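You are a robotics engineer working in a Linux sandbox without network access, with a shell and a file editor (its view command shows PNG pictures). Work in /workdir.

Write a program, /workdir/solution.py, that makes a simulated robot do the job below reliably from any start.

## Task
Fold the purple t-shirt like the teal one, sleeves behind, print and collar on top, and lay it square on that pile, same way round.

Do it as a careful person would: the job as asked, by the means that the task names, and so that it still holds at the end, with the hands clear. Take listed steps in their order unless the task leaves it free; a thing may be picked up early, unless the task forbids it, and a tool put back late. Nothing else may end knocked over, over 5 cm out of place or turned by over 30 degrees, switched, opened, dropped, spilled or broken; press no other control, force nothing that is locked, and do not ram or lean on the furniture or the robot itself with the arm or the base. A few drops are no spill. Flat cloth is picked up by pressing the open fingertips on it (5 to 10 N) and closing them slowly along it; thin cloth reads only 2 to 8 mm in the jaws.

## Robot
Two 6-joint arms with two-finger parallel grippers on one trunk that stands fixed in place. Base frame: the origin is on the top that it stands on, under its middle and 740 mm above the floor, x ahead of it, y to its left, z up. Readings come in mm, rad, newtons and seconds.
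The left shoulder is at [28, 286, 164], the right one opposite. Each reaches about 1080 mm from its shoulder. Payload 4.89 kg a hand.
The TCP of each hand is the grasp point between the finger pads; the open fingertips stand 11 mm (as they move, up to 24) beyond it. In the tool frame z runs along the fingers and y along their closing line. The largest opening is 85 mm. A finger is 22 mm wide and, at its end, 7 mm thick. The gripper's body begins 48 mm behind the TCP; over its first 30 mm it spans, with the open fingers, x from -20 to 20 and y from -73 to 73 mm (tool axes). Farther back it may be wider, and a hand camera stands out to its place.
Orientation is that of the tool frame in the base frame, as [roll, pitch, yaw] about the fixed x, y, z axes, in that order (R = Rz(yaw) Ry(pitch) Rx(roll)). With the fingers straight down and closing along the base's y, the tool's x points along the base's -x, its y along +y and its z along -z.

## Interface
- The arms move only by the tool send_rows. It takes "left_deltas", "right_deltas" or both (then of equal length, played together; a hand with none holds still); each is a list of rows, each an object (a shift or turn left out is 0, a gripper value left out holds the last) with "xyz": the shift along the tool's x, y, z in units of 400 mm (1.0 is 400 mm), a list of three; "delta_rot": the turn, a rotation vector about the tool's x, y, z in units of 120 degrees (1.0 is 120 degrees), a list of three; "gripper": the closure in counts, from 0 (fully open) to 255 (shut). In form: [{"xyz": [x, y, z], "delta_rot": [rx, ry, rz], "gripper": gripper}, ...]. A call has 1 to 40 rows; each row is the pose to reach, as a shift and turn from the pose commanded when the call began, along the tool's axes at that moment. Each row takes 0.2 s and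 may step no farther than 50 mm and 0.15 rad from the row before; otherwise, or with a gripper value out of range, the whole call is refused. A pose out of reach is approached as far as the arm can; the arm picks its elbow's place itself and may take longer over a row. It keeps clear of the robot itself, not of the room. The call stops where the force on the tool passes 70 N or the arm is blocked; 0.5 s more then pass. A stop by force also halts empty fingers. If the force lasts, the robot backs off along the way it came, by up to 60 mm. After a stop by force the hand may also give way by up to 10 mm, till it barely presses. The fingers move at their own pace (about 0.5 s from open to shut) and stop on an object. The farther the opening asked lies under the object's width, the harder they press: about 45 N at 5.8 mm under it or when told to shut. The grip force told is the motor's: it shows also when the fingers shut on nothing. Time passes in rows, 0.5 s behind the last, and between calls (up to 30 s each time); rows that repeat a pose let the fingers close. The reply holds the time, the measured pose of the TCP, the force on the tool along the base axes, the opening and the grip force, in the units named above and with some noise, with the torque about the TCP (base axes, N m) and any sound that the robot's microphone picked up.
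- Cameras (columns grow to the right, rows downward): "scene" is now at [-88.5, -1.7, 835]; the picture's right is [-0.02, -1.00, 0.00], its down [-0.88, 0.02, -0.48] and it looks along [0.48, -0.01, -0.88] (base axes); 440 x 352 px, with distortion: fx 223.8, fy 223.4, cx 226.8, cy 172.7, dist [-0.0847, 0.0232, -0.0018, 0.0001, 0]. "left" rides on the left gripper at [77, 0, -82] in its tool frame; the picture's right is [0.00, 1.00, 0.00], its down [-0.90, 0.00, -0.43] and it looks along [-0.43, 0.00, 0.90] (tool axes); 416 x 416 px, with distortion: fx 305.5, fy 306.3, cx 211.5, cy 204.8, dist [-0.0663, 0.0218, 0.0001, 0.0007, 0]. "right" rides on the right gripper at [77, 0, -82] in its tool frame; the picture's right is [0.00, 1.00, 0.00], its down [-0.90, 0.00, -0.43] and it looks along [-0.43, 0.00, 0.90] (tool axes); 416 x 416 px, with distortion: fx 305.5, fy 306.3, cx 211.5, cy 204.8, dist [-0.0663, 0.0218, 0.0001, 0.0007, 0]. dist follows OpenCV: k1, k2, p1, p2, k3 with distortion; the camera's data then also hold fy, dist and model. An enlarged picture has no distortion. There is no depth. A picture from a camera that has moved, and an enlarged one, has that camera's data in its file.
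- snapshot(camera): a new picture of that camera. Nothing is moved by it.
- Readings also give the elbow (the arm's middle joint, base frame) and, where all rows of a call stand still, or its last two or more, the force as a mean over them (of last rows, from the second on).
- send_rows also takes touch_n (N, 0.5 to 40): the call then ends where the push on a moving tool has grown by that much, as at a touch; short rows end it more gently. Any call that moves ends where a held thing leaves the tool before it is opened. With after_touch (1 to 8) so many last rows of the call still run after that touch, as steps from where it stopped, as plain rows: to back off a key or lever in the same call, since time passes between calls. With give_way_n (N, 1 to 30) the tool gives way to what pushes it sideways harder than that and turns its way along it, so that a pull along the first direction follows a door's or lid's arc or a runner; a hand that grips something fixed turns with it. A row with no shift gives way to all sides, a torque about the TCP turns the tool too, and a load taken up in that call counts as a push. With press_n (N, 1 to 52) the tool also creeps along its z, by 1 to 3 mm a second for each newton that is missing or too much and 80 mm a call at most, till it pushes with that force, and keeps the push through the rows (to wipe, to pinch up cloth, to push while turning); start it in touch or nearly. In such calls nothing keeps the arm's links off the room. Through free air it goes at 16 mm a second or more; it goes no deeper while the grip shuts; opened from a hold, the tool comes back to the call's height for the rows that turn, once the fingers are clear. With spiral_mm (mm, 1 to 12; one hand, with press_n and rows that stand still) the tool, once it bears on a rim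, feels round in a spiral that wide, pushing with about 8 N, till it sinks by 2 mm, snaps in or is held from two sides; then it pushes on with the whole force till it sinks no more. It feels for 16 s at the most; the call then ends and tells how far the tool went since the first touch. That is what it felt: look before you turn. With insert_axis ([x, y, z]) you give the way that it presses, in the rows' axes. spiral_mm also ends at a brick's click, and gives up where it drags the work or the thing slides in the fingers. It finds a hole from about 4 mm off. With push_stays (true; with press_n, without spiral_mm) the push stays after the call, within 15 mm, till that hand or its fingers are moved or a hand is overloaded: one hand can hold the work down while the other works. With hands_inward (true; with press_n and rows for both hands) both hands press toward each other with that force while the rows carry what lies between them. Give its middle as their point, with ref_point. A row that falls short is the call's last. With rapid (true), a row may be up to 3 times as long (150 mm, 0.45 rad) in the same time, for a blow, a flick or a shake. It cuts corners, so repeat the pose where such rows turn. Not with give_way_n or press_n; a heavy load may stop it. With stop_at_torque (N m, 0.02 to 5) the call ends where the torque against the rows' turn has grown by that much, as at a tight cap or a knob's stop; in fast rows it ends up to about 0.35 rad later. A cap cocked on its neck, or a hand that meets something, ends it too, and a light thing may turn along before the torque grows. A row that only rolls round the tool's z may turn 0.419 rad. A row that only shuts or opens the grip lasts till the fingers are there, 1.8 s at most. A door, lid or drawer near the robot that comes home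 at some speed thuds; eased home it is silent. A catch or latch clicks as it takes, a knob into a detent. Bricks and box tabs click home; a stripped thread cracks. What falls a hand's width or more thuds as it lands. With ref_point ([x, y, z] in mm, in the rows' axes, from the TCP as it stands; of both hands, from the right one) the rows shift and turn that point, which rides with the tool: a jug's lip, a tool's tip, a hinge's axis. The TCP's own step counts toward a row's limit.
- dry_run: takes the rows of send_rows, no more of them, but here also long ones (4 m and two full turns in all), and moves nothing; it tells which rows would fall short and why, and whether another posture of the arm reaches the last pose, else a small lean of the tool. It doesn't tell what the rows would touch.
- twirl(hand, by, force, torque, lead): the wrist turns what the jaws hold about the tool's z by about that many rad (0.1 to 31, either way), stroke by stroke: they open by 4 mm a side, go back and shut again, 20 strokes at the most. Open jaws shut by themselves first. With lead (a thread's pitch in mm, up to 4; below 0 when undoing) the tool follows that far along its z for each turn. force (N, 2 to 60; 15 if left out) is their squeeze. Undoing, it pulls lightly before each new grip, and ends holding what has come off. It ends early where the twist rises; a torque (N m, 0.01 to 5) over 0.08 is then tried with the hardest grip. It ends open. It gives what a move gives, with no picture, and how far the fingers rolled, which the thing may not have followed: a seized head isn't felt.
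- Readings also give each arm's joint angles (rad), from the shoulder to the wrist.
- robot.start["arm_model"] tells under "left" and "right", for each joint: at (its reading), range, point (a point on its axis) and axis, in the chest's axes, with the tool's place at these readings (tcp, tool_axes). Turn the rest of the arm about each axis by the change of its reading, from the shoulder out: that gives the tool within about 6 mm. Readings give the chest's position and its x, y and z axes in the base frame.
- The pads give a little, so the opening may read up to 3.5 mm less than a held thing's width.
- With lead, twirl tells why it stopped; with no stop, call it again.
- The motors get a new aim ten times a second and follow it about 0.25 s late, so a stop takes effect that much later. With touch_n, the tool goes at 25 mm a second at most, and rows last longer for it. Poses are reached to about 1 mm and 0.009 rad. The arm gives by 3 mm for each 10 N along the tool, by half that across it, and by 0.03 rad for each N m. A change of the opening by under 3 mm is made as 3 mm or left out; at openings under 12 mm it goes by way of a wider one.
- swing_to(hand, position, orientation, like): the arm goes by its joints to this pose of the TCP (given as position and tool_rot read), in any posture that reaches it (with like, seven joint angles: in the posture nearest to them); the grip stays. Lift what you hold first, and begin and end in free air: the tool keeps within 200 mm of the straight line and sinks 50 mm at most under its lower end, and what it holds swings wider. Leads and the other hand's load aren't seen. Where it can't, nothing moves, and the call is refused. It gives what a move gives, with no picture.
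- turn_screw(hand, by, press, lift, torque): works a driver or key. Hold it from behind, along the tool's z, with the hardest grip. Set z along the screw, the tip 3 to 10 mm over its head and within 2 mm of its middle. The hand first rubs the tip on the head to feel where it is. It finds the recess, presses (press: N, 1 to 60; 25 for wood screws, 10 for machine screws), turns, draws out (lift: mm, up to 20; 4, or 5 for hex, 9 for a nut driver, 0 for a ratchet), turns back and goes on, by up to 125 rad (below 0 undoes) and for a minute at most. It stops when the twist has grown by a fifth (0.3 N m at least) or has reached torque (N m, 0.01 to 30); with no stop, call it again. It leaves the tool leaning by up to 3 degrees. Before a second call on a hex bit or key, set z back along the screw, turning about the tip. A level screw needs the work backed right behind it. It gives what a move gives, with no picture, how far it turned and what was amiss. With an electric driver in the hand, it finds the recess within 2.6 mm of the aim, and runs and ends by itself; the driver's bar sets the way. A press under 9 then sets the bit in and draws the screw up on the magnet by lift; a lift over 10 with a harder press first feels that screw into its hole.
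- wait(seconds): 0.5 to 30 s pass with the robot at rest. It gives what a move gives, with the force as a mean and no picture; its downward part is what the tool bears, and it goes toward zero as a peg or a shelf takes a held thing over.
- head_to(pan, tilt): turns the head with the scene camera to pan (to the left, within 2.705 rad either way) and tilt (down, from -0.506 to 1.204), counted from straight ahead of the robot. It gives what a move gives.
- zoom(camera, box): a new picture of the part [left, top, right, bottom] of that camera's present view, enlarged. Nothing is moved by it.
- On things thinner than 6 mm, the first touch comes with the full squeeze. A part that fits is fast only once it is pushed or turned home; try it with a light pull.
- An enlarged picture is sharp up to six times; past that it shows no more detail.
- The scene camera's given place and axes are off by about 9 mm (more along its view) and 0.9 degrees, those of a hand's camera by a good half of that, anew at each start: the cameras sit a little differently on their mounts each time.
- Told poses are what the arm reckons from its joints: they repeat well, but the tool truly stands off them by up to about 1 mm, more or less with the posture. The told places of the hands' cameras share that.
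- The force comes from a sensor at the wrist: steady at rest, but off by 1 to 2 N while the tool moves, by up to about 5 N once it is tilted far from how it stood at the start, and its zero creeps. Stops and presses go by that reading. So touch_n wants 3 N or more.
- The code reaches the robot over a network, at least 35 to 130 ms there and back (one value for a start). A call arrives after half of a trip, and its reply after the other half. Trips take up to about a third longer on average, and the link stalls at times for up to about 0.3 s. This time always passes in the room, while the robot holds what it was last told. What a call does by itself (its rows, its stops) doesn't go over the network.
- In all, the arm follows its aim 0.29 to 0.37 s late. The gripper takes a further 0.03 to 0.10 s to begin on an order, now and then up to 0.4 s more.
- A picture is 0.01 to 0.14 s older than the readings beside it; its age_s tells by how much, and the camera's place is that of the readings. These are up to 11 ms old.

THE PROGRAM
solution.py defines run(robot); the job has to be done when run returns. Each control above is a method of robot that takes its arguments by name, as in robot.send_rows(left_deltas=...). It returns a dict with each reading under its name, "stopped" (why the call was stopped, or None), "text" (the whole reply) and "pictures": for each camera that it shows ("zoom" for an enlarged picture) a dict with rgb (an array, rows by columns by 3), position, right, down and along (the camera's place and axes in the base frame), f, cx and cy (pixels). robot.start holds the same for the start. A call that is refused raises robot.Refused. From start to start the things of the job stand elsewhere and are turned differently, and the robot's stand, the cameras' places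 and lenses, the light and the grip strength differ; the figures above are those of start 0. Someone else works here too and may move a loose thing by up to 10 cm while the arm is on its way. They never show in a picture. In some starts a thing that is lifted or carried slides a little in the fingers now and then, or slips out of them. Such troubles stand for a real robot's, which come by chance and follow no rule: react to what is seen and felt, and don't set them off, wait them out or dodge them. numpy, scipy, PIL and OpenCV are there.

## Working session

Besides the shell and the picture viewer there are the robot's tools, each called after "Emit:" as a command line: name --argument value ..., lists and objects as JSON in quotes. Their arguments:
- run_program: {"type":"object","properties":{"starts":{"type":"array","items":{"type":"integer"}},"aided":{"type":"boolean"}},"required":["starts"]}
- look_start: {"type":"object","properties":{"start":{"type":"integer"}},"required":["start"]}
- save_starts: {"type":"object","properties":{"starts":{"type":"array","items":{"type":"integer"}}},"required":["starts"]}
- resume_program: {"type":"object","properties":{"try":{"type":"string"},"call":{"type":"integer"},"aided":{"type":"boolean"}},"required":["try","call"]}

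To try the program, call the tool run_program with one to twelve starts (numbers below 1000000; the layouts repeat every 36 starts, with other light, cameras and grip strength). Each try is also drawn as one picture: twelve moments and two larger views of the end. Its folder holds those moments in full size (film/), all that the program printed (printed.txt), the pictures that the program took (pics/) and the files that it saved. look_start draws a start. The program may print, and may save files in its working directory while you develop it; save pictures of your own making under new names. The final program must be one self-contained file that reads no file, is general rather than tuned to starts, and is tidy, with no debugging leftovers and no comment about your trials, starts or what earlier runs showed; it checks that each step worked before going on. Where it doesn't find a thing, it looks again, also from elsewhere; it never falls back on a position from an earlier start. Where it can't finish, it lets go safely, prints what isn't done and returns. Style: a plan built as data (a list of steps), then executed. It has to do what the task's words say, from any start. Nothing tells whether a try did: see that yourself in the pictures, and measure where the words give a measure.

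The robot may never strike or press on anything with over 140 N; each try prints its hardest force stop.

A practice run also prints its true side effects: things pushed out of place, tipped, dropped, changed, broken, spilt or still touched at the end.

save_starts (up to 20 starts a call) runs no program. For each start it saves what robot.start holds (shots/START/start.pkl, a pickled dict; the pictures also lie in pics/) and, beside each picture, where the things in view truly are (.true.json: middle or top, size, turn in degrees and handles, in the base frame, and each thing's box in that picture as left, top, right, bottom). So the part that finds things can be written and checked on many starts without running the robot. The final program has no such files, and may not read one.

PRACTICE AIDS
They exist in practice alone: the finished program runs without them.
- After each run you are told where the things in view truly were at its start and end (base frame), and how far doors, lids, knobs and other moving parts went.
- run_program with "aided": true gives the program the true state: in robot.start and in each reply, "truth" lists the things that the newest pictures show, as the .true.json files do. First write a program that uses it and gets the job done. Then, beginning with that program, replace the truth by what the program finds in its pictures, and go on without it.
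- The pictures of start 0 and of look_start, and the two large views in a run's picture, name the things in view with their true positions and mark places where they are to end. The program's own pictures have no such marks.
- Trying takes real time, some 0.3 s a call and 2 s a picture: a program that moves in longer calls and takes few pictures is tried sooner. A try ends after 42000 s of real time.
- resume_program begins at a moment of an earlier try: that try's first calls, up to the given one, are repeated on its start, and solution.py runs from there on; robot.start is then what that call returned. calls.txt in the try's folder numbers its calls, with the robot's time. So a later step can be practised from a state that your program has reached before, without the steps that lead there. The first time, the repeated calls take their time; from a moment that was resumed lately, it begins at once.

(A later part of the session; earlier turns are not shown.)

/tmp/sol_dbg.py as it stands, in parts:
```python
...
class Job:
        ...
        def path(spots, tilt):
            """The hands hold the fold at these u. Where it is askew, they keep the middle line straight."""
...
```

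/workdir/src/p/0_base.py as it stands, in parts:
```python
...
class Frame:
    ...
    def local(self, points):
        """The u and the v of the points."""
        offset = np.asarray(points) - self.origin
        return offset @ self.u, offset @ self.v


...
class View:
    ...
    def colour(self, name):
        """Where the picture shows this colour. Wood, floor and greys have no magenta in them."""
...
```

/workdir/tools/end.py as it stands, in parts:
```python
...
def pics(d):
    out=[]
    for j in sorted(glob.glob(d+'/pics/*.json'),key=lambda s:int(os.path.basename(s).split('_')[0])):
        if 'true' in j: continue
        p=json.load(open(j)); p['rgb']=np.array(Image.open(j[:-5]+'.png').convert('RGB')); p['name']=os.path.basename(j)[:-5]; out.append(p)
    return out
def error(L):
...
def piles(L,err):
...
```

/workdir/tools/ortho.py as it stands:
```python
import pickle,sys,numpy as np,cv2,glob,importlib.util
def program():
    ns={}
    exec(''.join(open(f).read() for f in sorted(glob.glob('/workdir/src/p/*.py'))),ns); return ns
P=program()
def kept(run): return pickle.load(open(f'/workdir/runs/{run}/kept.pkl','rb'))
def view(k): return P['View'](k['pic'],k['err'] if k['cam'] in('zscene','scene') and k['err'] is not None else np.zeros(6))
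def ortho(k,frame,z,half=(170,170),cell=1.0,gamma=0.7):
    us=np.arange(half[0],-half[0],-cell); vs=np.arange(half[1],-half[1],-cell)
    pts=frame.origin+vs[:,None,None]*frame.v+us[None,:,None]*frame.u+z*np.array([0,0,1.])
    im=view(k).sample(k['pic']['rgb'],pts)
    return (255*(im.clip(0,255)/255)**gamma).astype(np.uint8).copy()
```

```bash
cd /workdir && sed -n 1020,1523p solution.py
```

```text
                break
        else:
            raise Trouble("the teal shirt is not in full view")
        self.site = choose_site(self.edge, self.pile)
        self.side = {hand: SIDE[hand] * int(np.sign(self.site.u[1])) for hand in HANDS}
        self.holder = min(HANDS, key=self.side.get)

    # ---- spreading the shirt

    def hanging_pose(self, hand, spin=0.0):
        return vec(min(370, self.edge - 110), 60 * SIDE[hand], 620), aim(SIDE[hand] * (spin - 0.35))

    def watching_pose(self, hand, heading):
        """The free hand's pose for looking at the hanging shirt's lower end."""
        heading *= -SIDE[hand]
        camera = self.hanging_pose(OTHER[hand])[0] - 330 * toward(heading) - 330 * UP
        return camera - aim(heading, 0.55).apply(HAND_CAMERA), aim(heading, 0.55)

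    def survey_corners(self):
        """The lying shirt's corners, seen from the head and from a hand, the likeliest cuff first."""
        rig, hand = self.rig, self.holder
        outline = self.look_at_shirt(3)
        sightings = [find_corners(outline)]
        x, y, _ = outline.middle
        for shift in (50, -50):
            above = vec(np.clip(x - 23, 170, 500), np.clip(y + shift * SIDE[hand], -200, 200), 370)
            poses = {hand: (above, aim(0)), OTHER[hand]: ASIDE[OTHER[hand]]}
            with suppress(Trouble):
                rig.move(poses, opening=FULL_OPENING, rest=1)
                sightings.append(find_corners(self.look_from_hand(hand, 3)))
        corners, cuff = rank_corners(sightings), self.sleeves.get(hand)
        if cuff is None:
            return corners
        return sorted(corners, key=lambda c: length(c.point - cuff) - 100 * begins_cuff(c, corners))

    def find_grips(self):
        """Places to pick the shirt up by, the best first, as (point, closing direction).

        A shirt that stays doubled up, because each corner holds both halves, is lifted by its middle.
        """
        grips = []
        for corner in self.survey_corners():
            point = corner.point + 38 * corner.edge + (6 + 4 * self.tries) * corner.inward
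            if off_pile(self.pile, point) > 0:
                point = self.off_the_pile(point, corner.inward, 33)
            grips.append((point, bearing(corner.inward)))
        grips.insert(0 if self.bad_lays % 5 == 4 else len(grips), (self.outline.innermost(), QUARTER))
        return [(at(point, 3 if off_pile(self.pile, point) > 0 else PILE_TOP + 15), closing)
                for point, closing in grips
                if point[0] < self.edge - 20 and not -20 < off_pile(self.pile, point) < 33]

    def hang_up(self):
        """Lifts the shirt by one place, so that it hangs free."""
        rig, hand = self.rig, self.holder
        for point, closing in self.find_grips():
            with suppress(OutOfReach):
                lifting = [(point, LEVEL), (at(point, 220), LEVEL)]
                hold = pick_up(rig, lambda *_: lifting, {None: 0}, closing, 45, [hand])
                break
        else:
            raise Trouble("the hand cannot get at the shirt")
        self.sleeves = {}
        rig.move(hold.waypoints()[3], {hand: self.hanging_pose(hand)})

    def find_sleeve_end(self, place, outward):
        """A grip at the outer end of the cloth that lies free on the table by that place."""
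        cells = self.outline.cells
        free = (cells[:, 0] < self.edge - 20) & (off_pile(self.pile, cells) > 33)
        cells = cells[free & (np.linalg.norm(cells - place, axis=1) < 70)]
        if len(cells) < 400:
            raise OutOfReach("a sleeve does not lie free")
        out = cells @ outward
        return at(cells[out > out.max() - 28].mean(0), CLOTH_TOP)

    def lift_by_sleeves(self, places, turn):
        """Takes both sleeves off the table, the fingers turned that far, and stretches the shirt."""
        self.look_at_shirt()
        way = places["left"] - places["right"]
        grips = {hand: self.find_sleeve_end(places[hand], SIDE[hand] * unit(way)) for hand in HANDS}
        centre = vec(self.hanging_pose("left")[0][0], self.laying_frame().origin[1], 460)
        half = vec(0, min(length(grips["left"] - grips["right"]), 360) / 2)

        def route(hand, _):
            return [(grips[hand], LEVEL), (at(grips[hand], 120), LEVEL), (centre + SIDE[hand] * half, LEVEL)]

        hold = pick_up(self.rig, route, {None: 0}, bearing(way) + turn, 45)
        self.sleeves, self.spin = {}, 0.0
        hold.advance(rest=3)
        self.rig.tauten({hand: SIDE[hand] * (vec(0, 240) - half) for hand in HANDS})

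    def lift_shirt(self):
        """By both sleeves at once, if it is known where they lie; that is tried only once."""
        if len(self.sleeves) == 2:
            places, self.sleeves = self.sleeves, {self.holder: self.sleeves[self.holder]}
            for turn in (0.0, QUARTER):
                with suppress(OutOfReach):
                    return self.lift_by_sleeves(places, turn)
        return self.hang_up()

    def look_round(self, spin):
        """Spins the hanging shirt and gives the free hand's sights of it from three sides."""
        rig, holder, taker = self.rig, self.holder, OTHER[self.holder]
        self.spin = np.clip(spin, -3.1, 2.7)
        sights = []
        for heading in (1.6, 2.05, 2.5):
            poses = {holder: self.hanging_pose(holder, self.spin), taker: self.watching_pose(taker, heading)}
            rig.move(poses, rest=1 if sights else 9)
            sights.append(sight_hanging(rig.hand_view(taker), rig.position(holder) - 350 * UP, 200, 250))
        return sights

    def face_print(self):
        """Spins the shirt till its print, or else the closed side of its folds, faces the free hand."""
        glimpses = {}
        for spin in (0.0, -3.0, -1.5, 1.5):
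            sights = self.look_round(spin)
            areas = [sight.print_area for sight in sights]
            if max(areas) > 0 and not facing_print(sights):
                sights = self.look_round(spin + 0.7 * np.sign(areas[0] - areas[2]))
            if facing_print(sights):
                return facing_print(sights)
            glimpses[spin] = sum(areas)
        return self.look_round(wrap(max(glimpses, key=glimpses.get) + np.pi))

    def take_lowest(self, sights):
        """The free hand takes the lowest corner that it has seen. Whether it got it."""
        rig, hand = self.rig, OTHER[self.holder]
        grip, tip = rig.position(self.holder), triangulate(sights)
        if length(at(tip - grip, 0)) > 130 or tip[2] < 50:
            return False
        heading = -SIDE[hand] * np.clip(-SIDE[hand] * bearing(grip - tip), 1.6, 2.35)
        rotation = aim(heading, np.interp(tip[2], (70, 140), (0.85, 0.55)))
        rig.move({hand: (tip + 25 * UP - 90 * toward(heading), rotation)}, opening=76, rest=1)
        with suppress(Trouble):
            tip = triangulate(sights + 2 * [sight_hanging(rig.hand_view(hand), tip + 10 * UP, 30, 50)])
        rig.move({hand: (tip + 25 * UP, rotation)}, step=35)
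        with suppress(Trouble):
            rig.shut([hand], [0])
            return True
        rig.move({hand: (tip + 25 * UP - 120 * toward(heading), rotation)}, opening=FULL_OPENING, rest=8)
        return False

    def take_sleeves(self):
        """Takes the lowest corner under the print: the other sleeve, if the shirt hangs by one."""
        if self.rig.holding == set(HANDS):
            return
        sights = self.face_print()
        for _ in range(4):
            if self.take_lowest(sights):
                return
            sights = self.look_round(self.spin - np.copysign(0.5, self.spin))
        raise Trouble("the free hand did not get the lowest corner")

    def laying_frame(self):
        """Where the hem is to come down, clear of the pile: a frame from its middle, away from the collar."""
        away = self.site.v[0] > 0
        hem = vec(min(self.edge - 26, 470) if away else np.clip(self.edge - 320, 270, 330),
                  np.clip(self.site.point(0, 200)[1], -70, 70))
        to_pile = vec(0, np.sign(self.pile.frame.origin[1]))
        flank = BODY_WIDTH / 2 * to_pile - 80 * self.site.v
        return Frame(self.off_the_pile(hem + flank, -to_pile, 0) - flank, 0.0 if away else np.pi)

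    def lay_out(self):
        """Stretches the shirt between its sleeves and lays it out so that its hem lies flat."""
        rig, holder, taker = self.rig, self.holder, OTHER[self.holder]
        frame = self.laying_frame()
        span = length(rig.position(holder) - rig.position(taker)) - 5
        nearest = 175 + max(abs(frame.origin[1]) - 70, 0)
        rotations = {holder: self.hanging_pose(holder, np.clip(self.spin, -2.1, 2.0))[1],
                     taker: aim(-SIDE[taker] * QUARTER, 1.4)}
        laying = []
        for ahead, height in trailing_curve(CUFF_TO_HEM, 70):
            centre = frame.point(0, ahead - 290, FINGERTIPS + max(height, 55))
            centre[0] = max(centre[0], nearest)
            half = frame.u * (span if height > 120 else min(span, 390)) / 2
            laying.append({hand: (centre + self.side[hand] * half, rotations[hand]) for hand in HANDS})
        middle = (rig.position(holder) + rig.position(taker)) / 2
        start = (laying[0][holder][0] + laying[0][taker][0]) / 2
        levelling, droop = [], QUARTER * (rig.position(holder)[2] > rig.position(taker)[2] + 100)
        for share in (1 / 3, 2 / 3):
            way = self.side[taker] * frame.u * np.cos((1 - share) * droop) - UP * np.sin((1 - share) * droop)
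            centre, half = middle + share * (start - middle), 0.45 * span * way
            turning = between(taker, rig.pose[taker], (centre + half, rotations[taker]), share)[1]
            levelling.append({holder: (centre - half, rotations[holder]), taker: (centre + half, turning)})
        rig.move(*levelling, laying[0], rest=3)
        rig.move(*laying[1:], step=40)
        rig.release(dict.fromkeys(HANDS, 20 * UP), 50)
        self.lie, self.sleeves = frame.angle + np.pi, {hand: at(rig.position(hand), 0) for hand in HANDS}

    def find_trailing_sleeve(self):
        """If a hand held a corner of the hem, the sleeve that it missed trails where the hem should be.

        If the print shows beside it, the hands have to swap sleeves.
        """
        rim = self.outline.rim
        trail = self.laying_frame().local(rim)[1]
        tip = rim[trail > trail.max() - 10].mean(0)
        nearer = min(HANDS, key=lambda hand: length(self.sleeves[hand] - tip))
        self.holder = OTHER[nearer] if shows_print(self.outline) else nearer
        self.sleeves[self.holder] = tip
        if self.holder != nearer or trail.max() < -110 or self.bad_lays % 5 == 4:
            del self.sleeves[OTHER[self.holder]]

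    def check_hem(self):
        """A hem that was already laid on the site may have a curled corner."""
        outline, on_site = self.look_at_shirt(), toward(self.lie) @ self.site.v > 0
        try:
            self.hem, self.bad_lays = find_hem(outline, self.lie, slack=20 * on_site), 0
        except Trouble:
            self.bad_lays += 1
            if self.sleeves and not on_site:
                self.find_trailing_sleeve()
            raise

    def lay_face_down(self):
        """Lifts the shirt by the corners of its hem and lays it on the site.

        That turns it over if it lay the other way round, and else only lays it afresh.
        """
        self.follow_pile()
        site = self.site = choose_site(self.edge, self.pile, 16 * self.tries)
        frame, corners = self.hem
        way = int(np.sign(frame.v @ site.v))
        grips = {}
        for hand, side in self.side.items():
            inward = -way * side * frame.u
            point = at(corners[way * side], 4) + (6 + 2 * way + 4 * self.tries) * frame.v + 14 * inward
            grips[hand] = self.off_the_pile(point, inward, 24)
        gap = length(grips["left"] - grips["right"]) + 8
        turn = wrap(site.angle - bearing(way * frame.v))
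        lifting = site.local(frame.origin)[1] + np.array((70, 200, 330) if way > 0 else (-50, -90, -60))
        room = np.inf if site.v[0] > 0 else BODY_LENGTH + 20
        curve = list(zip(lifting, (170, 330, 460)))
        curve += [(min(22 + ahead, room), 8 + height)
                  for ahead, height in trailing_curve(BODY_LENGTH - 26, 60)]

        def route(hand, tilt):
            u = self.side[hand] * gap / 2
            return [(grips[hand], LEVEL)] + [
                (site.point(u, v, z), tipped(-site.v, tilt * max(z - 170, 0) / 290, turn)) for v, z in curve]

        hold = pick_up(self.rig, route, {0.0: 0, 0.4: 0.2, 0.7: 0.6}, frame.angle, 36)
        self.sleeves = {}
        hold.advance(4, rest=3)
        hold.advance(step=40)
        hold.slip_off(32)
        self.lie, self.sleeves = site.angle, {hand: site.point(205 * self.side[hand], 285) for hand in HANDS}

    def check_face(self):
        """A print that runs over the table's edge shows as a bite out of the chest."""
        outline = self.look_at_shirt()
        chest = np.array([self.site.point(u, v) for u in range(-40, 41, 4) for v in range(260, 340, 4)])
        bitten = ~outline.covers(chest) & (chest[:, 0] < self.edge - 10)
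        if shows_print(outline) or bitten.sum() > 20:
            self.sleeves = {OTHER[self.holder]: self.sleeves[self.holder]}
            self.holder = OTHER[self.holder]
            raise Trouble("the shirt lies face up, so the hands have to swap sleeves")

    def check_spread(self):
        """Sleeves that were drawn over the table's edge may lie turned back; they fold in all the same."""
        outline = self.look_at_shirt()
        body = self.body = find_body(outline, self.site.angle, 200)
        if np.abs(body.edges[1] - body.edges[-1] - BODY_WIDTH).max() > 26 + 4 * self.tries:
            raise Trouble("the shirt does not lie spread out")
        reaches = [side * find_cuff(outline, body.frame, side, self.edge)[0] for side in (1, -1)]
        if min(reaches) < 166 - 8 * self.tries and self.overhang() < DEEP_OVERHANG:
            raise Trouble("a sleeve is curled up")

    # ---- folding

    def overhang(self):
        """How far the collar hangs over the table's edge."""
        return self.body.frame.point(0, BODY_LENGTH)[0] - self.edge

    def off_the_pile(self, point, way, room):
        """The point, moved along way till the fingers have that much room beside the pile."""
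        for _ in range(10):
            if off_pile(self.pile, point) < room:
                point = point + 4 * way
        return point

    def fold_side(self, hand, height, bias):
        """Folds the side by that hand onto the back, by the cuff and the hem's corner.

        The first fold tugs the shoulders along; bias moves the sleeve's crease out to make up for that.
        """
        side, frame = self.side[hand], self.body.frame
        self.follow_pile()

        def mirrored(u, v, crease, shift, z):
            start = self.off_the_pile(frame.point(u - 5 * side * self.tries, v, 4), -side * frame.u, 45)
            return start, frame.point(2 * side * crease - frame.local(start)[0], v + shift, z)

        u, v = find_cuff(self.outline, frame, side, self.edge)
        overhang = np.clip((self.overhang() - 20) / 100, 0, 1)
        crease = PACKET_WIDTH / 2 + 0.13 * (side * u - 193) + bias + (bias - 9) * overhang
        sleeve = mirrored(u, v, crease, -8, height)
        hem = frame.local(self.body.corners[side])[1]
        styles = {(tilt, inset): cost + (inset - 15) / 15
                  for tilt, cost in FOLDING_TILTS.items() for inset in (15, 45)}

        def route(which, style):
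            tilt, inset = style
            corner = mirrored(side * (BODY_WIDTH / 2 - 13), hem + inset, 89, 0, 10)
            near, far = sorted((corner, sleeve), key=lambda fold: fold[0][0])
            return fold_track(*(near if which == hand else far), tilt)

        hold = pick_up(self.rig, route, styles, frame.angle + QUARTER, 32)
        self.sleeves = {}
        hold.advance()
        hold.slip_off(24)

    def fold_left(self):
        self.fold_side("left", height=14, bias=3)

    def check_left(self):
        side, outline = self.side["left"], self.look_at_shirt()
        body = self.body = find_body(outline, self.site.angle, 200, folded=[side])
        widths = body.edges[1] - body.edges[-1]
        if widths.min() < 210 or (side * body.frame.local(outline.rim)[0]).max() > 125:
            raise Trouble("the left side is not folded in")

    def fold_right(self):
        self.fold_side("right", height=22, bias=-4)

    def check_strip(self):
        outline = self.look_at_shirt(8)
        body = self.body = find_body(outline, self.site.angle, 250, folded=[1, -1])
        widths = body.edges[1] - body.edges[-1]
        if widths.min() < 135 or np.ptp(body.frame.local(outline.rim)[0]) > PACKET_WIDTH + 35:
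            raise Trouble("the sides are not folded in")

    def fold_hem(self):
        """Folds the hem up over the shoulders, first drawing them onto the table if they overhang."""
        rig, frame = self.rig, self.body.frame
        drag = self.overhang() + 20 if self.overhang() > -5 else 0
        seen = min(frame.local(self.outline.rim)[1].max(), BODY_LENGTH + 15)
        middle, collar = 0, BODY_LENGTH - drag if drag else seen - STRIP_CREEP
        styles = {(tilt, 10 + 4 * self.tries + more): cost + more / 25
                  for tilt, cost in FOLDING_TILTS.items() for more in (0, 10, 22, 32)}

        def route(hand, style):
            """A hand that grips farther inside has less cloth, so it goes neither as high nor as far."""
            tilt, inside = style
            u, end, top = self.side[hand] * SIDE_GAP, collar - 25 - inside, 87 + 1.15 * drag - 0.7 * inside
            start = frame.point(u, frame.local(self.body.corners[self.side[hand]])[1] + inside, 7)
            if not drag:
                return fold_track(start, frame.point(u, end, 20), tilt)
            curve = [(inside + 15, top / 2, 0), (inside + 5, top, 0),
                     (max(end - 230, inside + 5), max(0.85 * top, 150), 0),
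                     (end - 130, 140, 0), (end - 60, 85, 0), (end - 20, 45, 0.6), (end, 20, 1)]
            return [(start, LEVEL)] + [(frame.point(u + middle, v, z), tipped(frame.v, share * tilt))
                                       for v, z, share in curve]

        hold = pick_up(rig, route, styles, frame.angle, 40)
        if drag:
            hold.advance(5, step=36, rest=1)
            middle, collar = self.sight_shoulders(frame, collar)
        hold.advance()
        hold.slip_off(24)

    def sight_shoulders(self, frame, expected):
        """The u of the shoulders' middle and the v of the collar, as the hands' cameras see them."""
        rims = {}
        for hand in HANDS:
            with suppress(Trouble):
                rims[self.side[hand]] = frame.local(self.look_from_hand(hand, CLOTH_TOP).rim)
        collar = max((v[np.abs(u) < 75].max(initial=0) for u, v in rims.values()), default=expected)
        collar = np.clip(collar, expected - 75, expected + 60)
        flanks = [side * (side * u[np.abs(v - collar + 55) < 20]).max(initial=0)
                  for side, (u, v) in rims.items()]
        both_seen = len(flanks) == 2 and abs(np.ptp(flanks) - PACKET_WIDTH) < 45
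        return np.clip(np.mean(flanks), -25, 25) if both_seen else 0, collar

    def check_packet(self):
        outline = self.look_at_shirt(12)
        _, width, depth = outline.box(self.site.angle)
        if abs(width - PACKET_WIDTH - 3) > 26 + 3 * self.tries or abs(depth - PACKET_LENGTH) > 40:
            raise Trouble("the shirt is not folded to the size of the pile")
        if shows_print(outline):
            raise Trouble("the print is not on the underside")

    def sight_last_pull(self):
        """How far the packet is still to be drawn. A long one shares its excess between its two ends."""
        frame = self.pile.frame
        view = self.rig.look(frame.origin - vec(170, 170), frame.origin + vec(170, 170, PACKET_TOP))
        with suppress(Trouble):
            outline = Outline(view, view.colour("purple"), PACKET_TOP, "purple shirt")
            design = outline.GRID[outline.lift(print_mask(view, frame.origin))]
            if len(design) * outline.CELL ** 2 > 0.75 * PRINT_AREA:
                excess = frame.local(design.mean(0))[1] + PRINT_LOW - STOP_SHORT
                return STOP_SHORT + np.clip(4 + 0.55 * excess, -STOP_SHORT, 10)
        return STOP_SHORT

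    def stack(self):
        """Lifts the packet by its fold and lays it on the pile, which turns the print up."""
        frame, slope = find_packet(self.outline, self.site.angle)
        hanging, pull = PACKET_LENGTH - 25, STOP_SHORT
        curve = [(hanging + 30, hanging + 50)] + trailing_curve(hanging, 25)[1:]

        def route(hand, style):
            """Where the fold is askew, the hands keep the packet's middle line straight."""
            gap, swing, first_tilt, last_tilt = style
            pile, u = self.pile.frame, self.side[hand] * gap
            lifting = (11 + slope * u, 12), (50, 130 - slope * u), (110, hanging + 115 - slope * u)
            track = [(frame.point(u, v, z), LEVEL) for v, z in lifting]
            for ahead, height in curve + [(-pull, 0)]:
                share = min(height / hanging, 1)
                tilt = last_tilt + share * (first_tilt - last_tilt)
                v = PACKET_LENGTH / 2 - hanging + STOP_SHORT + ahead - 20 * (tilt - last_tilt)
                along = slope * (pile.v - share * (pile.v + UP)) - pile.u
                aside = -np.sign(pile.origin[1]) * swing * min(share / 0.3, 1)
                track.append((pile.point(0, v, PILE_TOP + 12 + height) + u * along,
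                              tipped(toward(pile.angle + np.pi + aside), tilt,
                                     wrap(pile.angle + np.pi - frame.angle) + aside)))
            return track

        styles = {(gap, swing, *tilts): STACKING_TILTS[tilts] + STACKING_GAPS[gap] + STACKING_SWINGS[swing]
                  for tilts, gap, swing in itertools.product(STACKING_TILTS, STACKING_GAPS, STACKING_SWINGS)}
        hold = pick_up(self.rig, route, styles, frame.angle, 46, stiffness=7)
        hold.advance(2, rest=1)
        self.follow_pile()
        hold.advance(1, step=40, rest=3)
        hold.advance(len(curve) - 1, step=30)
        pull = self.sight_last_pull()
        hold.advance(step=15)
        hold.slip_off(28)

    def check_pile(self):
        """What seems amiss from the head may be a trick of the slanting view, so a hand looks again.

        Shoulders that hung over the table's edge fold into a bulkier packet.
        """
        leniency = self.tries + (self.overhang() > DEEP_OVERHANG)
        try:
            check_neat(self.look_at_shirt(PILE_TOP + 20), self.pile, leniency)
        except Trouble:
            check_neat(self.look_down_on_pile(), self.pile, leniency)

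    def let_go(self):
        """Lays down whatever shut hands may hold, over the table, and leaves them open and clear of it."""
        rig = self.rig
        hands = [hand for hand in HANDS if hand in rig.holding or (self.site and rig.width(hand) < EMPTY)]
        if hands:
            middle = np.mean([rig.position(hand) for hand in hands], axis=0)
            if middle[2] > 70:
                with suppress(Trouble):
                    shift = at(self.site.point(0, 260) - middle, 0)
                    rig.move({hand: (rig.position(hand) + shift, None) for hand in hands})
                with suppress(Trouble):
                    rig.move({hand: (at(rig.position(hand), 100), None) for hand in hands})
        low = [hand for hand in HANDS if hand in hands or rig.position(hand)[2] < 160]
        if low:
            rig.release(dict.fromkeys(low, 20 * UP), 40)


# ---------------------------------------------------------------- the plan

# When a step fails, the plan goes on from the first of its back_to, next time from the second, and so on.
Step = namedtuple("Step", "name action back_to")

SETBACKS = 20
AFRESH = [Job.lift_shirt]
PLAN = [
    Step("calibrate the scene camera", Job.calibrate, [Job.calibrate]),
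    Step("find the pile and room to fold", Job.survey, [Job.calibrate]),
    Step("lift the shirt", Job.lift_shirt, AFRESH),
    Step("take it by both sleeves", Job.take_sleeves, AFRESH),
    Step("lay it out", Job.lay_out, AFRESH),
    Step("see the hem lie flat", Job.check_hem, AFRESH),
    Step("lay it on its face", Job.lay_face_down, [Job.check_hem] * 2 + AFRESH),
    Step("see it lie face down", Job.check_face, AFRESH),
    Step("see it lie spread", Job.check_spread, [Job.check_hem] * 2 + AFRESH),
    Step("fold in the left side", Job.fold_left, [Job.check_spread, Job.check_hem] + AFRESH),
    Step("see the left side folded", Job.check_left, AFRESH),
    Step("fold in the right side", Job.fold_right, [Job.check_left] * 2 + AFRESH),
    Step("see both sides folded", Job.check_strip, AFRESH),
    Step("fold up the hem", Job.fold_hem, [Job.check_strip] * 2 + AFRESH),
    Step("see the packet's size", Job.check_packet, AFRESH),
    Step("lay it on the pile", Job.stack, [Job.check_packet] * 2 + AFRESH),
    Step("see it lie square, print up", Job.check_pile, AFRESH),
]


def run(robot):
    job = Job(robot)
    actions = [step.action for step in PLAN]
    index, failures = 0, [0] * len(PLAN)
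    while index < len(PLAN):
        step = PLAN[index]
        job.tries = min(failures[index], 3)
        try:
            step.action(job)
            index += 1
        except (Trouble, robot.Refused) as trouble:
            print(f"Could not {step.name}: {trouble}.")
            with suppress(Trouble, robot.Refused):
                job.let_go()
            if sum(failures) == SETBACKS:
                print("Not done: " + "; ".join(step.name for step in PLAN[index:]) + ".")
                return
            back_to = step.back_to[failures[index] % len(step.back_to)]
            failures[index] += 1
            index = actions.index(back_to)
    print("The purple t-shirt lies folded on the pile.")
```

Emit:
run_program --starts '[369,370,371,372,373,374,375,376,377,378,379,380]'

```text
start 369: the program ran to its end; ended at 222 s after 134 calls; force stops 0; side effects: none; picture: runs/042_start369/film.png
truly, at the start (base frame, mm): purple t-shirt middle [410.0, -144.0, 24.0], its own corners (two of the hem, then the upper outer ends) [[438.0, -132.0, 1.0], [414.0, -124.0, 1.0], [365.0, -175.0, 1.0], [412.0, -61.0, 7.0]], the middle of its top edge [420.0, -204.0, 10.0], 23% lying open
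truly, at the end (base frame, mm): purple t-shirt middle [258.0, 251.0, 57.0], its own corners (two of the hem, then the upper outer ends) [[166.0, 221.0, 50.0], [226.0, 354.0, 42.0], [212.0, 233.0, 58.0], [226.0, 288.0, 48.0]], the middle of its top edge [121.0, 260.0, 42.0], 31% lying open
The purple t-shirt lies folded on the pile.

start 370: the program ran to its end; ended at 173 s after 105 calls; force stops 0; side effects: none; picture: runs/042_start370/film.png
truly, at the start (base frame, mm): purple t-shirt middle [338.0, -99.0, 24.0], its own corners (two of the hem, then the upper outer ends) [[369.0, -98.0, 1.0], [349.0, -82.0, 1.0], [286.0, -113.0, 1.0], [370.0, -23.0, 7.0]], the middle of its top edge [327.0, -159.0, 10.0], 23% lying open; folded teal t-shirt middle [286.0, 277.0, 31.0], turned 112.0 degrees
truly, at the end (base frame, mm): purple t-shirt middle [307.0, 283.0, 55.0], its own corners (two of the hem, then the upper outer ends) [[257.0, 217.0, 43.0], [226.0, 303.0, 49.0], [298.0, 246.0, 64.0], [258.0, 315.0, 52.0]], the middle of its top edge [189.0, 223.0, 43.0], 30% lying open
The purple t-shirt lies folded on the pile.

start 371: the program ran to its end; ended at 172 s after 122 calls; force stops 0; side effects: none; picture: runs/042_start371/film.png
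truly, at the start (base frame, mm): purple t-shirt middle [295.0, -89.0, 24.0], its own corners (two of the hem, then the upper outer ends) [[325.0, -85.0, 1.0], [304.0, -71.0, 1.0], [244.0, -108.0, 1.0], [318.0, -10.0, 7.0]], the middle of its top edge [289.0, -150.0, 10.0], 24% lying open; folded teal t-shirt middle [265.0, 300.0, 31.0], turned 70.0 degrees; folded yellow t-shirt middle [267.0, 293.0, 10.0], turned 67.0 degrees
truly, at the end (base frame, mm): purple t-shirt middle [282.0, 291.0, 57.0], its own corners (two of the hem, then the upper outer ends) [[185.0, 277.0, 43.0], [225.0, 365.0, 46.0], [225.0, 283.0, 64.0], [253.0, 331.0, 64.0]], the middle of its top edge [162.0, 329.0, 43.0], 29% lying open
The purple t-shirt lies folded on the pile.

start 372: the program ran to its end; ended at 173 s after 134 calls; force stops 0; side effects: none; picture: runs/042_start372/film.png
truly, at the start (base frame, mm): purple t-shirt middle [270.0, -157.0, 24.0], its own corners (two of the hem, then the upper outer ends) [[299.0, -148.0, 1.0], [276.0, -137.0, 1.0], [222.0, -182.0, 1.0], [282.0, -75.0, 7.0]], the middle of its top edge [272.0, -217.0, 10.0], 23% lying open
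truly, at the end (base frame, mm): purple t-shirt middle [218.0, 218.0, 57.0], its own corners (two of the hem, then the upper outer ends) [[134.0, 204.0, 44.0], [143.0, 289.0, 51.0], [221.0, 232.0, 52.0], [179.0, 273.0, 64.0]], the middle of its top edge [104.0, 254.0, 43.0], 27% lying open
The purple t-shirt lies folded on the pile.

start 373: the program ran to its end; ended at 183 s after 107 calls; force stops 0; side effects: none; picture: runs/042_start373/film.png
truly, at the start (base frame, mm): purple t-shirt middle [236.0, -50.0, 24.0], its own corners (two of the hem, then the upper outer ends) [[262.0, -34.0, 1.0], [237.0, -29.0, 1.0], [197.0, -88.0, 1.0], [225.0, 32.0, 7.0]], the middle of its top edge [256.0, -107.0, 10.0], 23% lying open; folded teal t-shirt middle [198.0, 222.0, 31.0], turned 95.0 degrees; folded yellow t-shirt middle [198.0, 215.0, 10.0], turned 93.0 degrees
truly, at the end (base frame, mm): purple t-shirt middle [214.0, 226.0, 59.0], its own corners (two of the hem, then the upper outer ends) [[166.0, 147.0, 50.0], [163.0, 265.0, 46.0], [197.0, 224.0, 52.0], [156.0, 227.0, 50.0]], the middle of its top edge [82.0, 228.0, 43.0], 30% lying open
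The purple t-shirt lies folded on the pile.

start 374: the program ran to its end; ended at 193 s after 107 calls; force stops 0; side effects: none; picture: runs/042_start374/film.png
truly, at the start (base frame, mm): purple t-shirt middle [430.0, -115.0, 24.0], its own corners (two of the hem, then the upper outer ends) [[459.0, -103.0, 1.0], [435.0, -94.0, 1.0], [385.0, -144.0, 1.0], [436.0, -32.0, 7.0]], the middle of its top edge [438.0, -175.0, 10.0], 23% lying open
truly, at the end (base frame, mm): purple t-shirt middle [328.0, 309.0, 58.0], its own corners (two of the hem, then the upper outer ends) [[251.0, 301.0, 47.0], [277.0, 371.0, 49.0], [278.0, 302.0, 65.0], [304.0, 338.0, 54.0]], the middle of its top edge [200.0, 353.0, 40.0], 29% lying open
The purple t-shirt lies folded on the pile.

start 375: the program ran to its end; ended at 547 s after 192 calls; force stops 0; side effects: none; picture: runs/042_start375/film.png
truly, at the start (base frame, mm): purple t-shirt middle [229.0, -34.0, 24.0], its own corners (two of the hem, then the upper outer ends) [[259.0, -28.0, 1.0], [237.0, -15.0, 1.0], [179.0, -56.0, 1.0], [248.0, 46.0, 7.0]], the middle of its top edge [227.0, -95.0, 10.0], 23% lying open
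truly, at the end (base frame, mm): purple t-shirt middle [228.0, 232.0, 57.0], its own corners (two of the hem, then the upper outer ends) [[145.0, 181.0, 49.0], [156.0, 295.0, 50.0], [172.0, 240.0, 55.0], [175.0, 231.0, 47.0]], the middle of its top edge [98.0, 220.0, 43.0], 32% lying open
Could not see it lie spread: the shirt does not lie spread out.
Could not see the hem lie flat: the shirt has no straight end.
Could not fold in the right side: the hands cannot get at the cloth.
Could not fold in the right side: the hands cannot get at the cloth.
The purple t-shirt lies folded on the pile.

start 376: the program ran to its end; ended at 203 s after 131 calls; force stops 0; side effects: none; picture: runs/042_start376/film.png
truly, at the start (base frame, mm): purple t-shirt middle [245.0, 20.0, 24.0], its own corners (two of the hem, then the upper outer ends) [[275.0, 15.0, 1.0], [259.0, 35.0, 1.0], [190.0, 18.0, 1.0], [291.0, 88.0, 7.0]], the middle of its top edge [221.0, -36.0, 10.0], 24% lying open; folded teal t-shirt middle [303.0, 352.0, 31.0], turned 116.0 degrees; folded yellow t-shirt middle [307.0, 352.0, 10.0], turned 113.0 degrees
truly, at the end (base frame, mm): purple t-shirt middle [315.0, 360.0, 56.0], its own corners (two of the hem, then the upper outer ends) [[275.0, 268.0, 47.0], [233.0, 369.0, 44.0], [291.0, 323.0, 51.0], [267.0, 391.0, 52.0]], the middle of its top edge [192.0, 317.0, 42.0], 30% lying open
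The purple t-shirt lies folded on the pile.

start 377: the program ran to its end; ended at 175 s after 115 calls; force stops 0; side effects: none; picture: runs/042_start377/film.png
truly, at the start (base frame, mm): purple t-shirt middle [314.0, -7.0, 24.0], its own corners (two of the hem, then the upper outer ends) [[344.0, -12.0, 1.0], [328.0, 8.0, 1.0], [259.0, -9.0, 1.0], [361.0, 61.0, 7.0]], the middle of its top edge [289.0, -62.0, 10.0], 23% lying open; folded teal t-shirt middle [319.0, 313.0, 31.0], turned 105.0 degrees; folded yellow t-shirt middle [320.0, 304.0, 10.0], turned 102.0 degrees
truly, at the end (base frame, mm): purple t-shirt middle [330.0, 319.0, 55.0], its own corners (two of the hem, then the upper outer ends) [[259.0, 262.0, 49.0], [240.0, 335.0, 47.0], [306.0, 270.0, 61.0], [282.0, 342.0, 49.0]], the middle of its top edge [207.0, 293.0, 43.0], 28% lying open; folded teal t-shirt middle [319.0, 313.0, 31.0], turned 105.0 degrees
The purple t-shirt lies folded on the pile.

start 378: the program ran to its end; ended at 190 s after 115 calls; force stops 0; side effects: none; picture: runs/042_start378/film.png
truly, at the start (base frame, mm): purple t-shirt middle [121.0, 156.0, 24.0], its own corners (two of the hem, then the upper outer ends) [[97.0, 137.0, 1.0], [122.0, 135.0, 1.0], [157.0, 197.0, 1.0], [140.0, 75.0, 7.0]], the middle of its top edge [96.0, 211.0, 10.0], 23% lying open; folded teal t-shirt middle [269.0, -278.0, 31.0], turned -121.0 degrees; folded yellow t-shirt middle [267.0, -269.0, 10.0], turned -123.0 degrees
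truly, at the end (base frame, mm): purple t-shirt middle [251.0, -273.0, 57.0], its own corners (two of the hem, then the upper outer ends) [[357.0, -255.0, 43.0], [290.0, -382.0, 47.0], [241.0, -262.0, 52.0], [254.0, -319.0, 66.0]], the middle of its top edge [349.0, -341.0, 43.0], 29% lying open
The purple t-shirt lies folded on the pile.

start 379: the program ran to its end; ended at 199 s after 142 calls; force stops 0; side effects: none; picture: runs/042_start379/film.png
truly, at the start (base frame, mm): purple t-shirt middle [271.0, 21.0, 24.0], its own corners (two of the hem, then the upper outer ends) [[300.0, 29.0, 1.0], [278.0, 41.0, 1.0], [222.0, -3.0, 1.0], [285.0, 103.0, 7.0]], the middle of its top edge [272.0, -39.0, 10.0], 24% lying open
truly, at the end (base frame, mm): purple t-shirt middle [309.0, 334.0, 58.0], its own corners (two of the hem, then the upper outer ends) [[233.0, 303.0, 43.0], [267.0, 396.0, 45.0], [240.0, 341.0, 61.0], [247.0, 355.0, 43.0]], the middle of its top edge [181.0, 383.0, 43.0], 32% lying open
The purple t-shirt lies folded on the pile.

start 380: the program ran to its end; ended at 170 s after 107 calls; force stops 0; side effects: none; picture: runs/042_start380/film.png
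truly, at the start (base frame, mm): purple t-shirt middle [369.0, -79.0, 24.0], its own corners (two of the hem, then the upper outer ends) [[398.0, -67.0, 1.0], [374.0, -58.0, 1.0], [324.0, -109.0, 1.0], [373.0, 4.0, 7.0]], the middle of its top edge [378.0, -139.0, 10.0], 23% lying open; folded teal t-shirt middle [421.0, 305.0, 31.0], turned 89.0 degrees; folded yellow t-shirt middle [423.0, 304.0, 10.0], turned 86.0 degrees
truly, at the end (base frame, mm): purple t-shirt middle [433.0, 304.0, 54.0], its own corners (two of the hem, then the upper outer ends) [[357.0, 243.0, 44.0], [359.0, 369.0, 45.0], [380.0, 281.0, 57.0], [400.0, 346.0, 49.0]], the middle of its top edge [302.0, 309.0, 39.0], 31% lying open; folded teal t-shirt middle [422.0, 305.0, 31.0], turned 89.0 degrees; folded yellow t-shirt middle [423.0, 304.0, 10.0], turned 86.0 degrees
The purple t-shirt lies folded on the pile.
```

```bash
cd /workdir && ls runs/042_start369 && python3 tools/end.py 042
```

```text
calls.txt
film
film.png
pics
printed.txt
solution.py
369: pile [239. 256.] 81 | 201x256 turn 5 fill 0.86 edges L 15 R 5 top 16 bottom 8 print 14 -1 last 159_zoom
370: pile [285. 277.] -246 | 190x254 turn 3 fill 0.89 edges L 8 R -7 top 12 bottom 15 print 11 -2 last 127_zoom
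371: pile [266. 297.] 71 | 205x238 turn 0 fill 0.88 edges L 15 R 1 top 4 bottom 5 print 4 -4 last 145_zoom
372: pile [206. 217.] 73 | 201x234 turn -3 fill 0.83 edges L 8 R 4 top 5 bottom -0 print -1 -6 last 156_zoom
373: pile [198. 219.] -263 | 192x249 turn -0 fill 0.87 edges L -2 R 5 top 12 bottom 8 print -9 1 last 130_zoom
374: pile [311. 311.] 72 | 188x248 turn 1 fill 0.90 edges L 5 R -6 top 16 bottom 5 print 1 -1 last 132_zoom
375: pile [211. 233.] 88 | 207x240 turn 2 fill 0.87 edges L 17 R 2 top 6 bottom 6 print 4 1 last 227_zoom
376: pile [302. 350.] -243 | 211x249 turn -4 fill 0.86 edges L 12 R 10 top 19 bottom 7 print -7 -1 last 154_zoom
377: pile [315. 311.] -254 | 194x246 turn -0 fill 0.87 edges L 3 R 2 top 12 bottom 5 print 0 -5 last 138_zoom
378: pile [ 265. -274.] -121 | 210x223 turn -0 fill 0.83 edges L 10 R 11 top -8 bottom 2 print -6 -2 last 138_zoom
379: pile [292. 341.] 74 | 203x251 turn -1 fill 0.89 edges L 20 R -5 top 14 bottom 9 print -11 -4 last 165_zoom
380: pile [418. 302.] 90 | 210x246 turn 0 fill 0.88 edges L 18 R 3 top 20 bottom -3 print 2 -6 last 128_zoom
```

View /workdir/view/b.png

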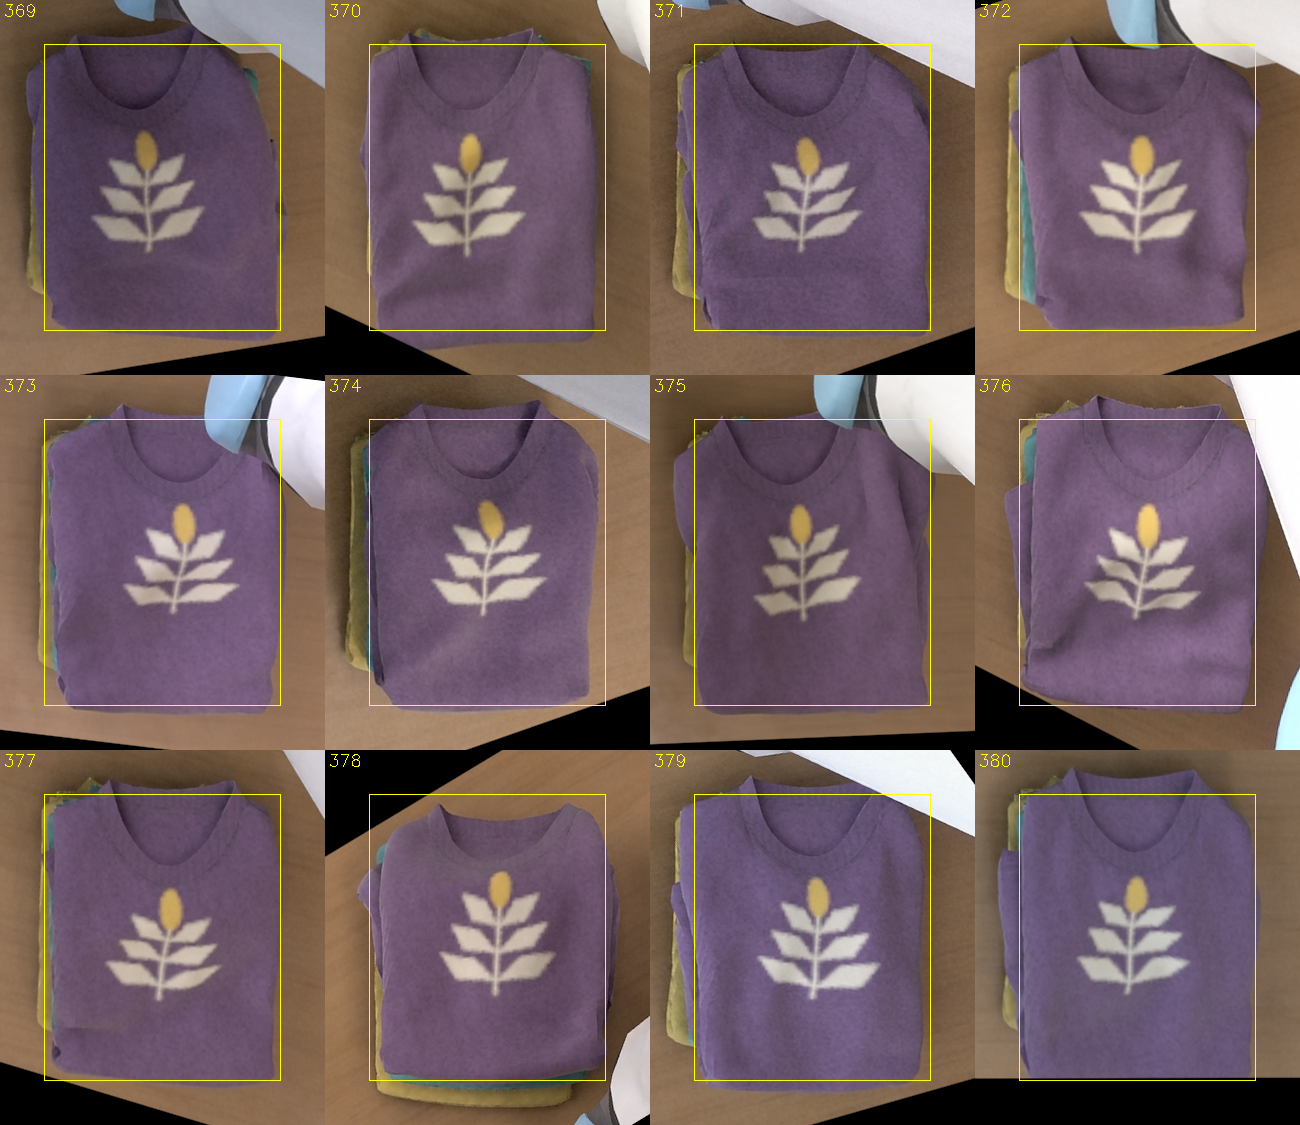

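```bash
cd /workdir && cat > tools/end2.py <<'E'
import sys; sys.path.insert(0,'/workdir/tools')
from end import *
run=sys.argv[1]
for d in sorted(glob.glob(f'/workdir/runs/{run}_start*')):
    L=pics(d); err=error(L); F=piles(L,err)[-1][1].frame
    p=[p for p in L if 'zoom' in p['name']][-1]; v=P['View'](p,err)
    E={}
    for z in (47,62):
        u,w=F.local(P['Outline'](v,v.colour('purple'),z,'s').rim); E[z]=np.array([u.max(),-u.min(),w.max(),-w.min()])
    # an edge that faces the camera is outlined by its lowest layer, one that faces away by its top
    e=np.minimum(E[47],E[62])-[94.5,94.5,114.5,114.5]
    print(d[-3:],'edges L R top bottom',e.round().astype(int),' size - pile: %+.0f x %+.0f'%(e[0]+e[1],e[2]+e[3]))
E
python3 tools/end2.py 042
for n in 32 68 104 140 176; do for d in runs/*_start$n; do [ -f $d/printed.txt ] && { echo == $d; grep -a "Could not\|Not done\|lies folded" $d/printed.txt | cut -c1-130 | sort | uniq -c | sort -rn | head -6; }; done; done
```

```text
369 edges L R top bottom [11  5 13  8]  size - pile: +16 x +21
370 edges L R top bottom [ 8 -7  6 15]  size - pile: +1 x +21
371 edges L R top bottom [10  1  2  5]  size - pile: +11 x +7
372 edges L R top bottom [4 4 4 0]  size - pile: +8 x +4
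373 edges L R top bottom [-4  5  9  8]  size - pile: +1 x +17
374 edges L R top bottom [-2 -6 13  5]  size - pile: -8 x +18
375 edges L R top bottom [14  2  3  6]  size - pile: +16 x +9
376 edges L R top bottom [11 10 12  7]  size - pile: +22 x +19
377 edges L R top bottom [1 2 6 5]  size - pile: +3 x +11
378 edges L R top bottom [10 11 -8 -4]  size - pile: +21 x -12
379 edges L R top bottom [13 -5 11  9]  size - pile: +8 x +21
380 edges L R top bottom [14  3 13 -3]  size - pile: +17 x +10
== runs/011_start32
== runs/016_start32
      3 Could not find the pile and room to fold: the teal shirt's print is not in sight.
      1 Not done: find the pile and room to fold; hang the shirt from one hand; take it by both sleeves; lay it out; see the hem lie flat;
== runs/017_start32
== runs/035_start32
      1 Not done: short_left; see_left; short_right; check_packet; stack; see it lie square, print up.
      1 Could not short_left: a move fell short (stopped in row 3 (right hand): the force on the tool passed its limit at 86 N (the readin
      1 Could not short_left: a move fell short (stopped in row 3 (left hand): the force on the tool passed its limit at 87 N (the reading
      1 Could not short_left: a move fell short (stopped in row 13 (left hand): the force on the tool passed its limit at 90 N (the readin
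== runs/036_start32
      2 Could not short_left: a move fell short (out of reach).
      1 Not done: short_right; check_packet; stack; see it lie square, print up.
      1 Could not short_right: the hands cannot get at the cloth.
      1 Could not short_left: something is in the fingers' way.
== runs/037_start32
== runs/038_start32
== runs/018_start68
      3 Could not see the hem lie flat: the hem does not lie flat.
      1 Not done: see the hem lie flat; turn it onto its face; see it lie spread; fold in the left side; see the left side folded; fold in
== runs/028_start68
      3 Could not see the hem lie flat: the hem does not lie flat.
      3 Could not see it lie spread: a sleeve is hidden under the shirt.
== runs/036_start68
      4 Could not see the hem lie flat: the hem does not lie flat.
      1 Not done: see the hem lie flat; lay it on its face; see it lie face down; see it lie spread; fold_wide; check_half; short_left; se
== runs/037_start68
== runs/031_start104
      6 Could not see the hem lie flat: the hem does not lie flat.
      2 Could not see it lie face down: forced.
      1 Not done: see the hem lie flat; lay it on its face; see it lie face down; see it lie spread; fold in the left side; see the left s
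      1 Could not see it lie spread: the shirt does not lie spread out.
== runs/036_start104
      4 Could not see the hem lie flat: the hem does not lie flat.
      1 Not done: see the hem lie flat; lay it on its face; see it lie face down; see it lie spread; fold_wide; check_half; short_left; se
== runs/037_start104
== runs/029_start140
      8 Could not see the hem lie flat: the hem does not lie flat.
== runs/035_start140
      3 Could not see the hem lie flat: the hem does not lie flat.
      1 Not done: see the hem lie flat; lay it on its face; see it lie face down; see it lie spread; fold_wide; check_half; short_left; se
== runs/033_start176
      2 Could not see the hem lie flat: the hem does not lie flat.
      1 Not done: see it lie spread; fold in the left side; see the left side folded; fold in the right side; see both sides folded; fold 
      1 Could not see it lie spread: the shirt does not lie spread out.
      1 Could not see both sides folded: the sides are not folded in.
```

Emit:
look_start --start 392

```text
clock: 0.0
left_position: [467.4, 83.4, 360.9]
left_tool_rot: [-3.14, 0.0, -3.141]
left_contact_force: [0.0, 0.0, 0.0]
left_torque: [0.0, 0.0, 0.0]
left_width: 85.2
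left_finger_force: 0.2
left_joint angles: [0.433, 0.045, 0.0, 1.489, 1.534, 1.569, 0.433]
left_elbow: [75.1, 405.9, 589.1]
right_position: [569.4, -395.5, 299.7]
right_tool_rot: [-3.14, 0.0, -3.141]
right_contact_force: [0.0, 0.0, 0.0]
right_torque: [0.0, 0.0, 0.0]
right_width: 85.2
right_finger_force: 0.0
right_joint angles: [-0.216, 0.007, 0.0, 1.684, 1.693, 1.573, -0.218]
right_elbow: [64.1, -414.1, 588.9]
chest position: [-0.1, -0.3, 164.0]
chest axes: [[1.0, 0.0, 0.0], [0.0, 1.0, 0.0], [0.0, 0.0, 1.0]]
head pan, tilt: [-0.175, 1.216]
pictures: runs/043_start392/pics/000_scene.png, runs/043_start392/pics/000_right.png, runs/043_start392/pics/000_left.png
```

```bash
cd /workdir && tail -30 runs/038_start32/printed.txt | cut -c1-200; echo; tail -12 runs/029_start140/printed.txt | cut -c1-200; echo; tail -12 runs/033_start176/printed.txt | cut -c1-200; cat tools/mk.sh
```

```text
left 272 77 198.8786437511444
right 431 22 291.0315110683441

Could not see the hem lie flat: the hem does not lie flat.
Could not see the hem lie flat: the hem does not lie flat.
Could not see the hem lie flat: the hem does not lie flat.
Could not see the hem lie flat: the hem does not lie flat.
Could not see the hem lie flat: the hem does not lie flat.
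Could not see the hem lie flat: the hem does not lie flat.
Could not see the hem lie flat: the hem does not lie flat.
Could not see the hem lie flat: the hem does not lie flat.
Cap('time cap')

Could not see both sides folded: the sides are not folded in.
Could not see the hem lie flat: the hem does not lie flat.
Could not see the hem lie flat: the hem does not lie flat.
Could not see it lie spread: the shirt does not lie spread out.
Not done: see it lie spread; fold in the left side; see the left side folded; fold in the right side; see both sides folded; fold up the hem; see the packet's size; lay it on the pile; see it lie squa
#!/bin/bash
cd /workdir
if [ "$1" = final ]; then cat src/p/*.py > solution.py; else cat src/p/*.py src/wrap.py exp/$1.py > solution.py; fi
python3 -m py_compile solution.py; wc -l solution.py; date
```

View /workdir/runs/043_start392/pics/000_scene.png

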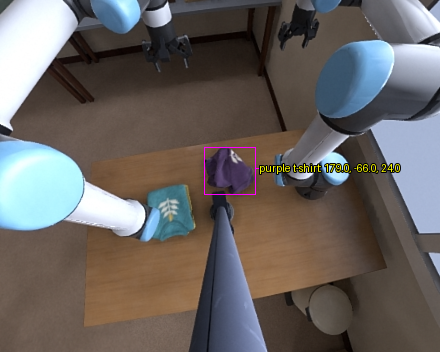

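```bash
cd /workdir && cmp solution.py src/final_041.py && sed -i 's/^SETBACKS = 20$/SETBACKS = 8/' solution.py && diff solution.py src/final_041.py; echo "RESTORE: cp src/final_041.py solution.py after the layout-32 try" > NOTE.txt
```

```text
1480c1480
< SETBACKS = 8
---
> SETBACKS = 20
```

Emit:
run_program --starts '[392]'

```text
start 392: the program ran to its end; ended at 1188 s after 464 calls; force stops 0; side effects: none; picture: runs/044_start392/film.png
truly, at the start (base frame, mm): purple t-shirt middle [179.0, -66.0, 24.0], its own corners (two of the hem, then the upper outer ends) [[206.0, -53.0, 1.0], [182.0, -46.0, 1.0], [136.0, -99.0, 1.0], [178.0, 16.0, 7.0]], the middle of its top edge [191.0, -126.0, 10.0], 23% lying open
truly, at the end (base frame, mm): purple t-shirt middle [179.0, -65.0, 21.0], its own corners (two of the hem, then the upper outer ends) [[143.0, -81.0, 2.0], [170.0, -265.0, 3.0], [134.0, -252.0, 13.0], [124.0, 126.0, 51.0]], the middle of its top edge [122.0, -22.0, 2.0], 31% lying open
Could not lay it on the pile: the hands cannot get at the cloth.
Could not lay it on the pile: the hands cannot get at the cloth.
Could not lay it on the pile: the hands cannot get at the cloth.
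Could not see the hem lie flat: the shirt does not lie spread out.
Could not lay it on the pile: the hands cannot get at the cloth.
Could not lay it on the pile: the hands cannot get at the cloth.
Could not lay it on the pile: the hands cannot get at the cloth.
Could not see the hem lie flat: the shirt does not lie spread out.
Could not see the hem lie flat: the hem does not lie flat.
Not done: see the hem lie flat; lay it on its face; see it lie face down; see it lie spread; fold in the left side; see the left side folded; fold in the right side; see both sides folded; fold up the hem; see the packet's size; lay it on the pile; see it lie square, print up.
```

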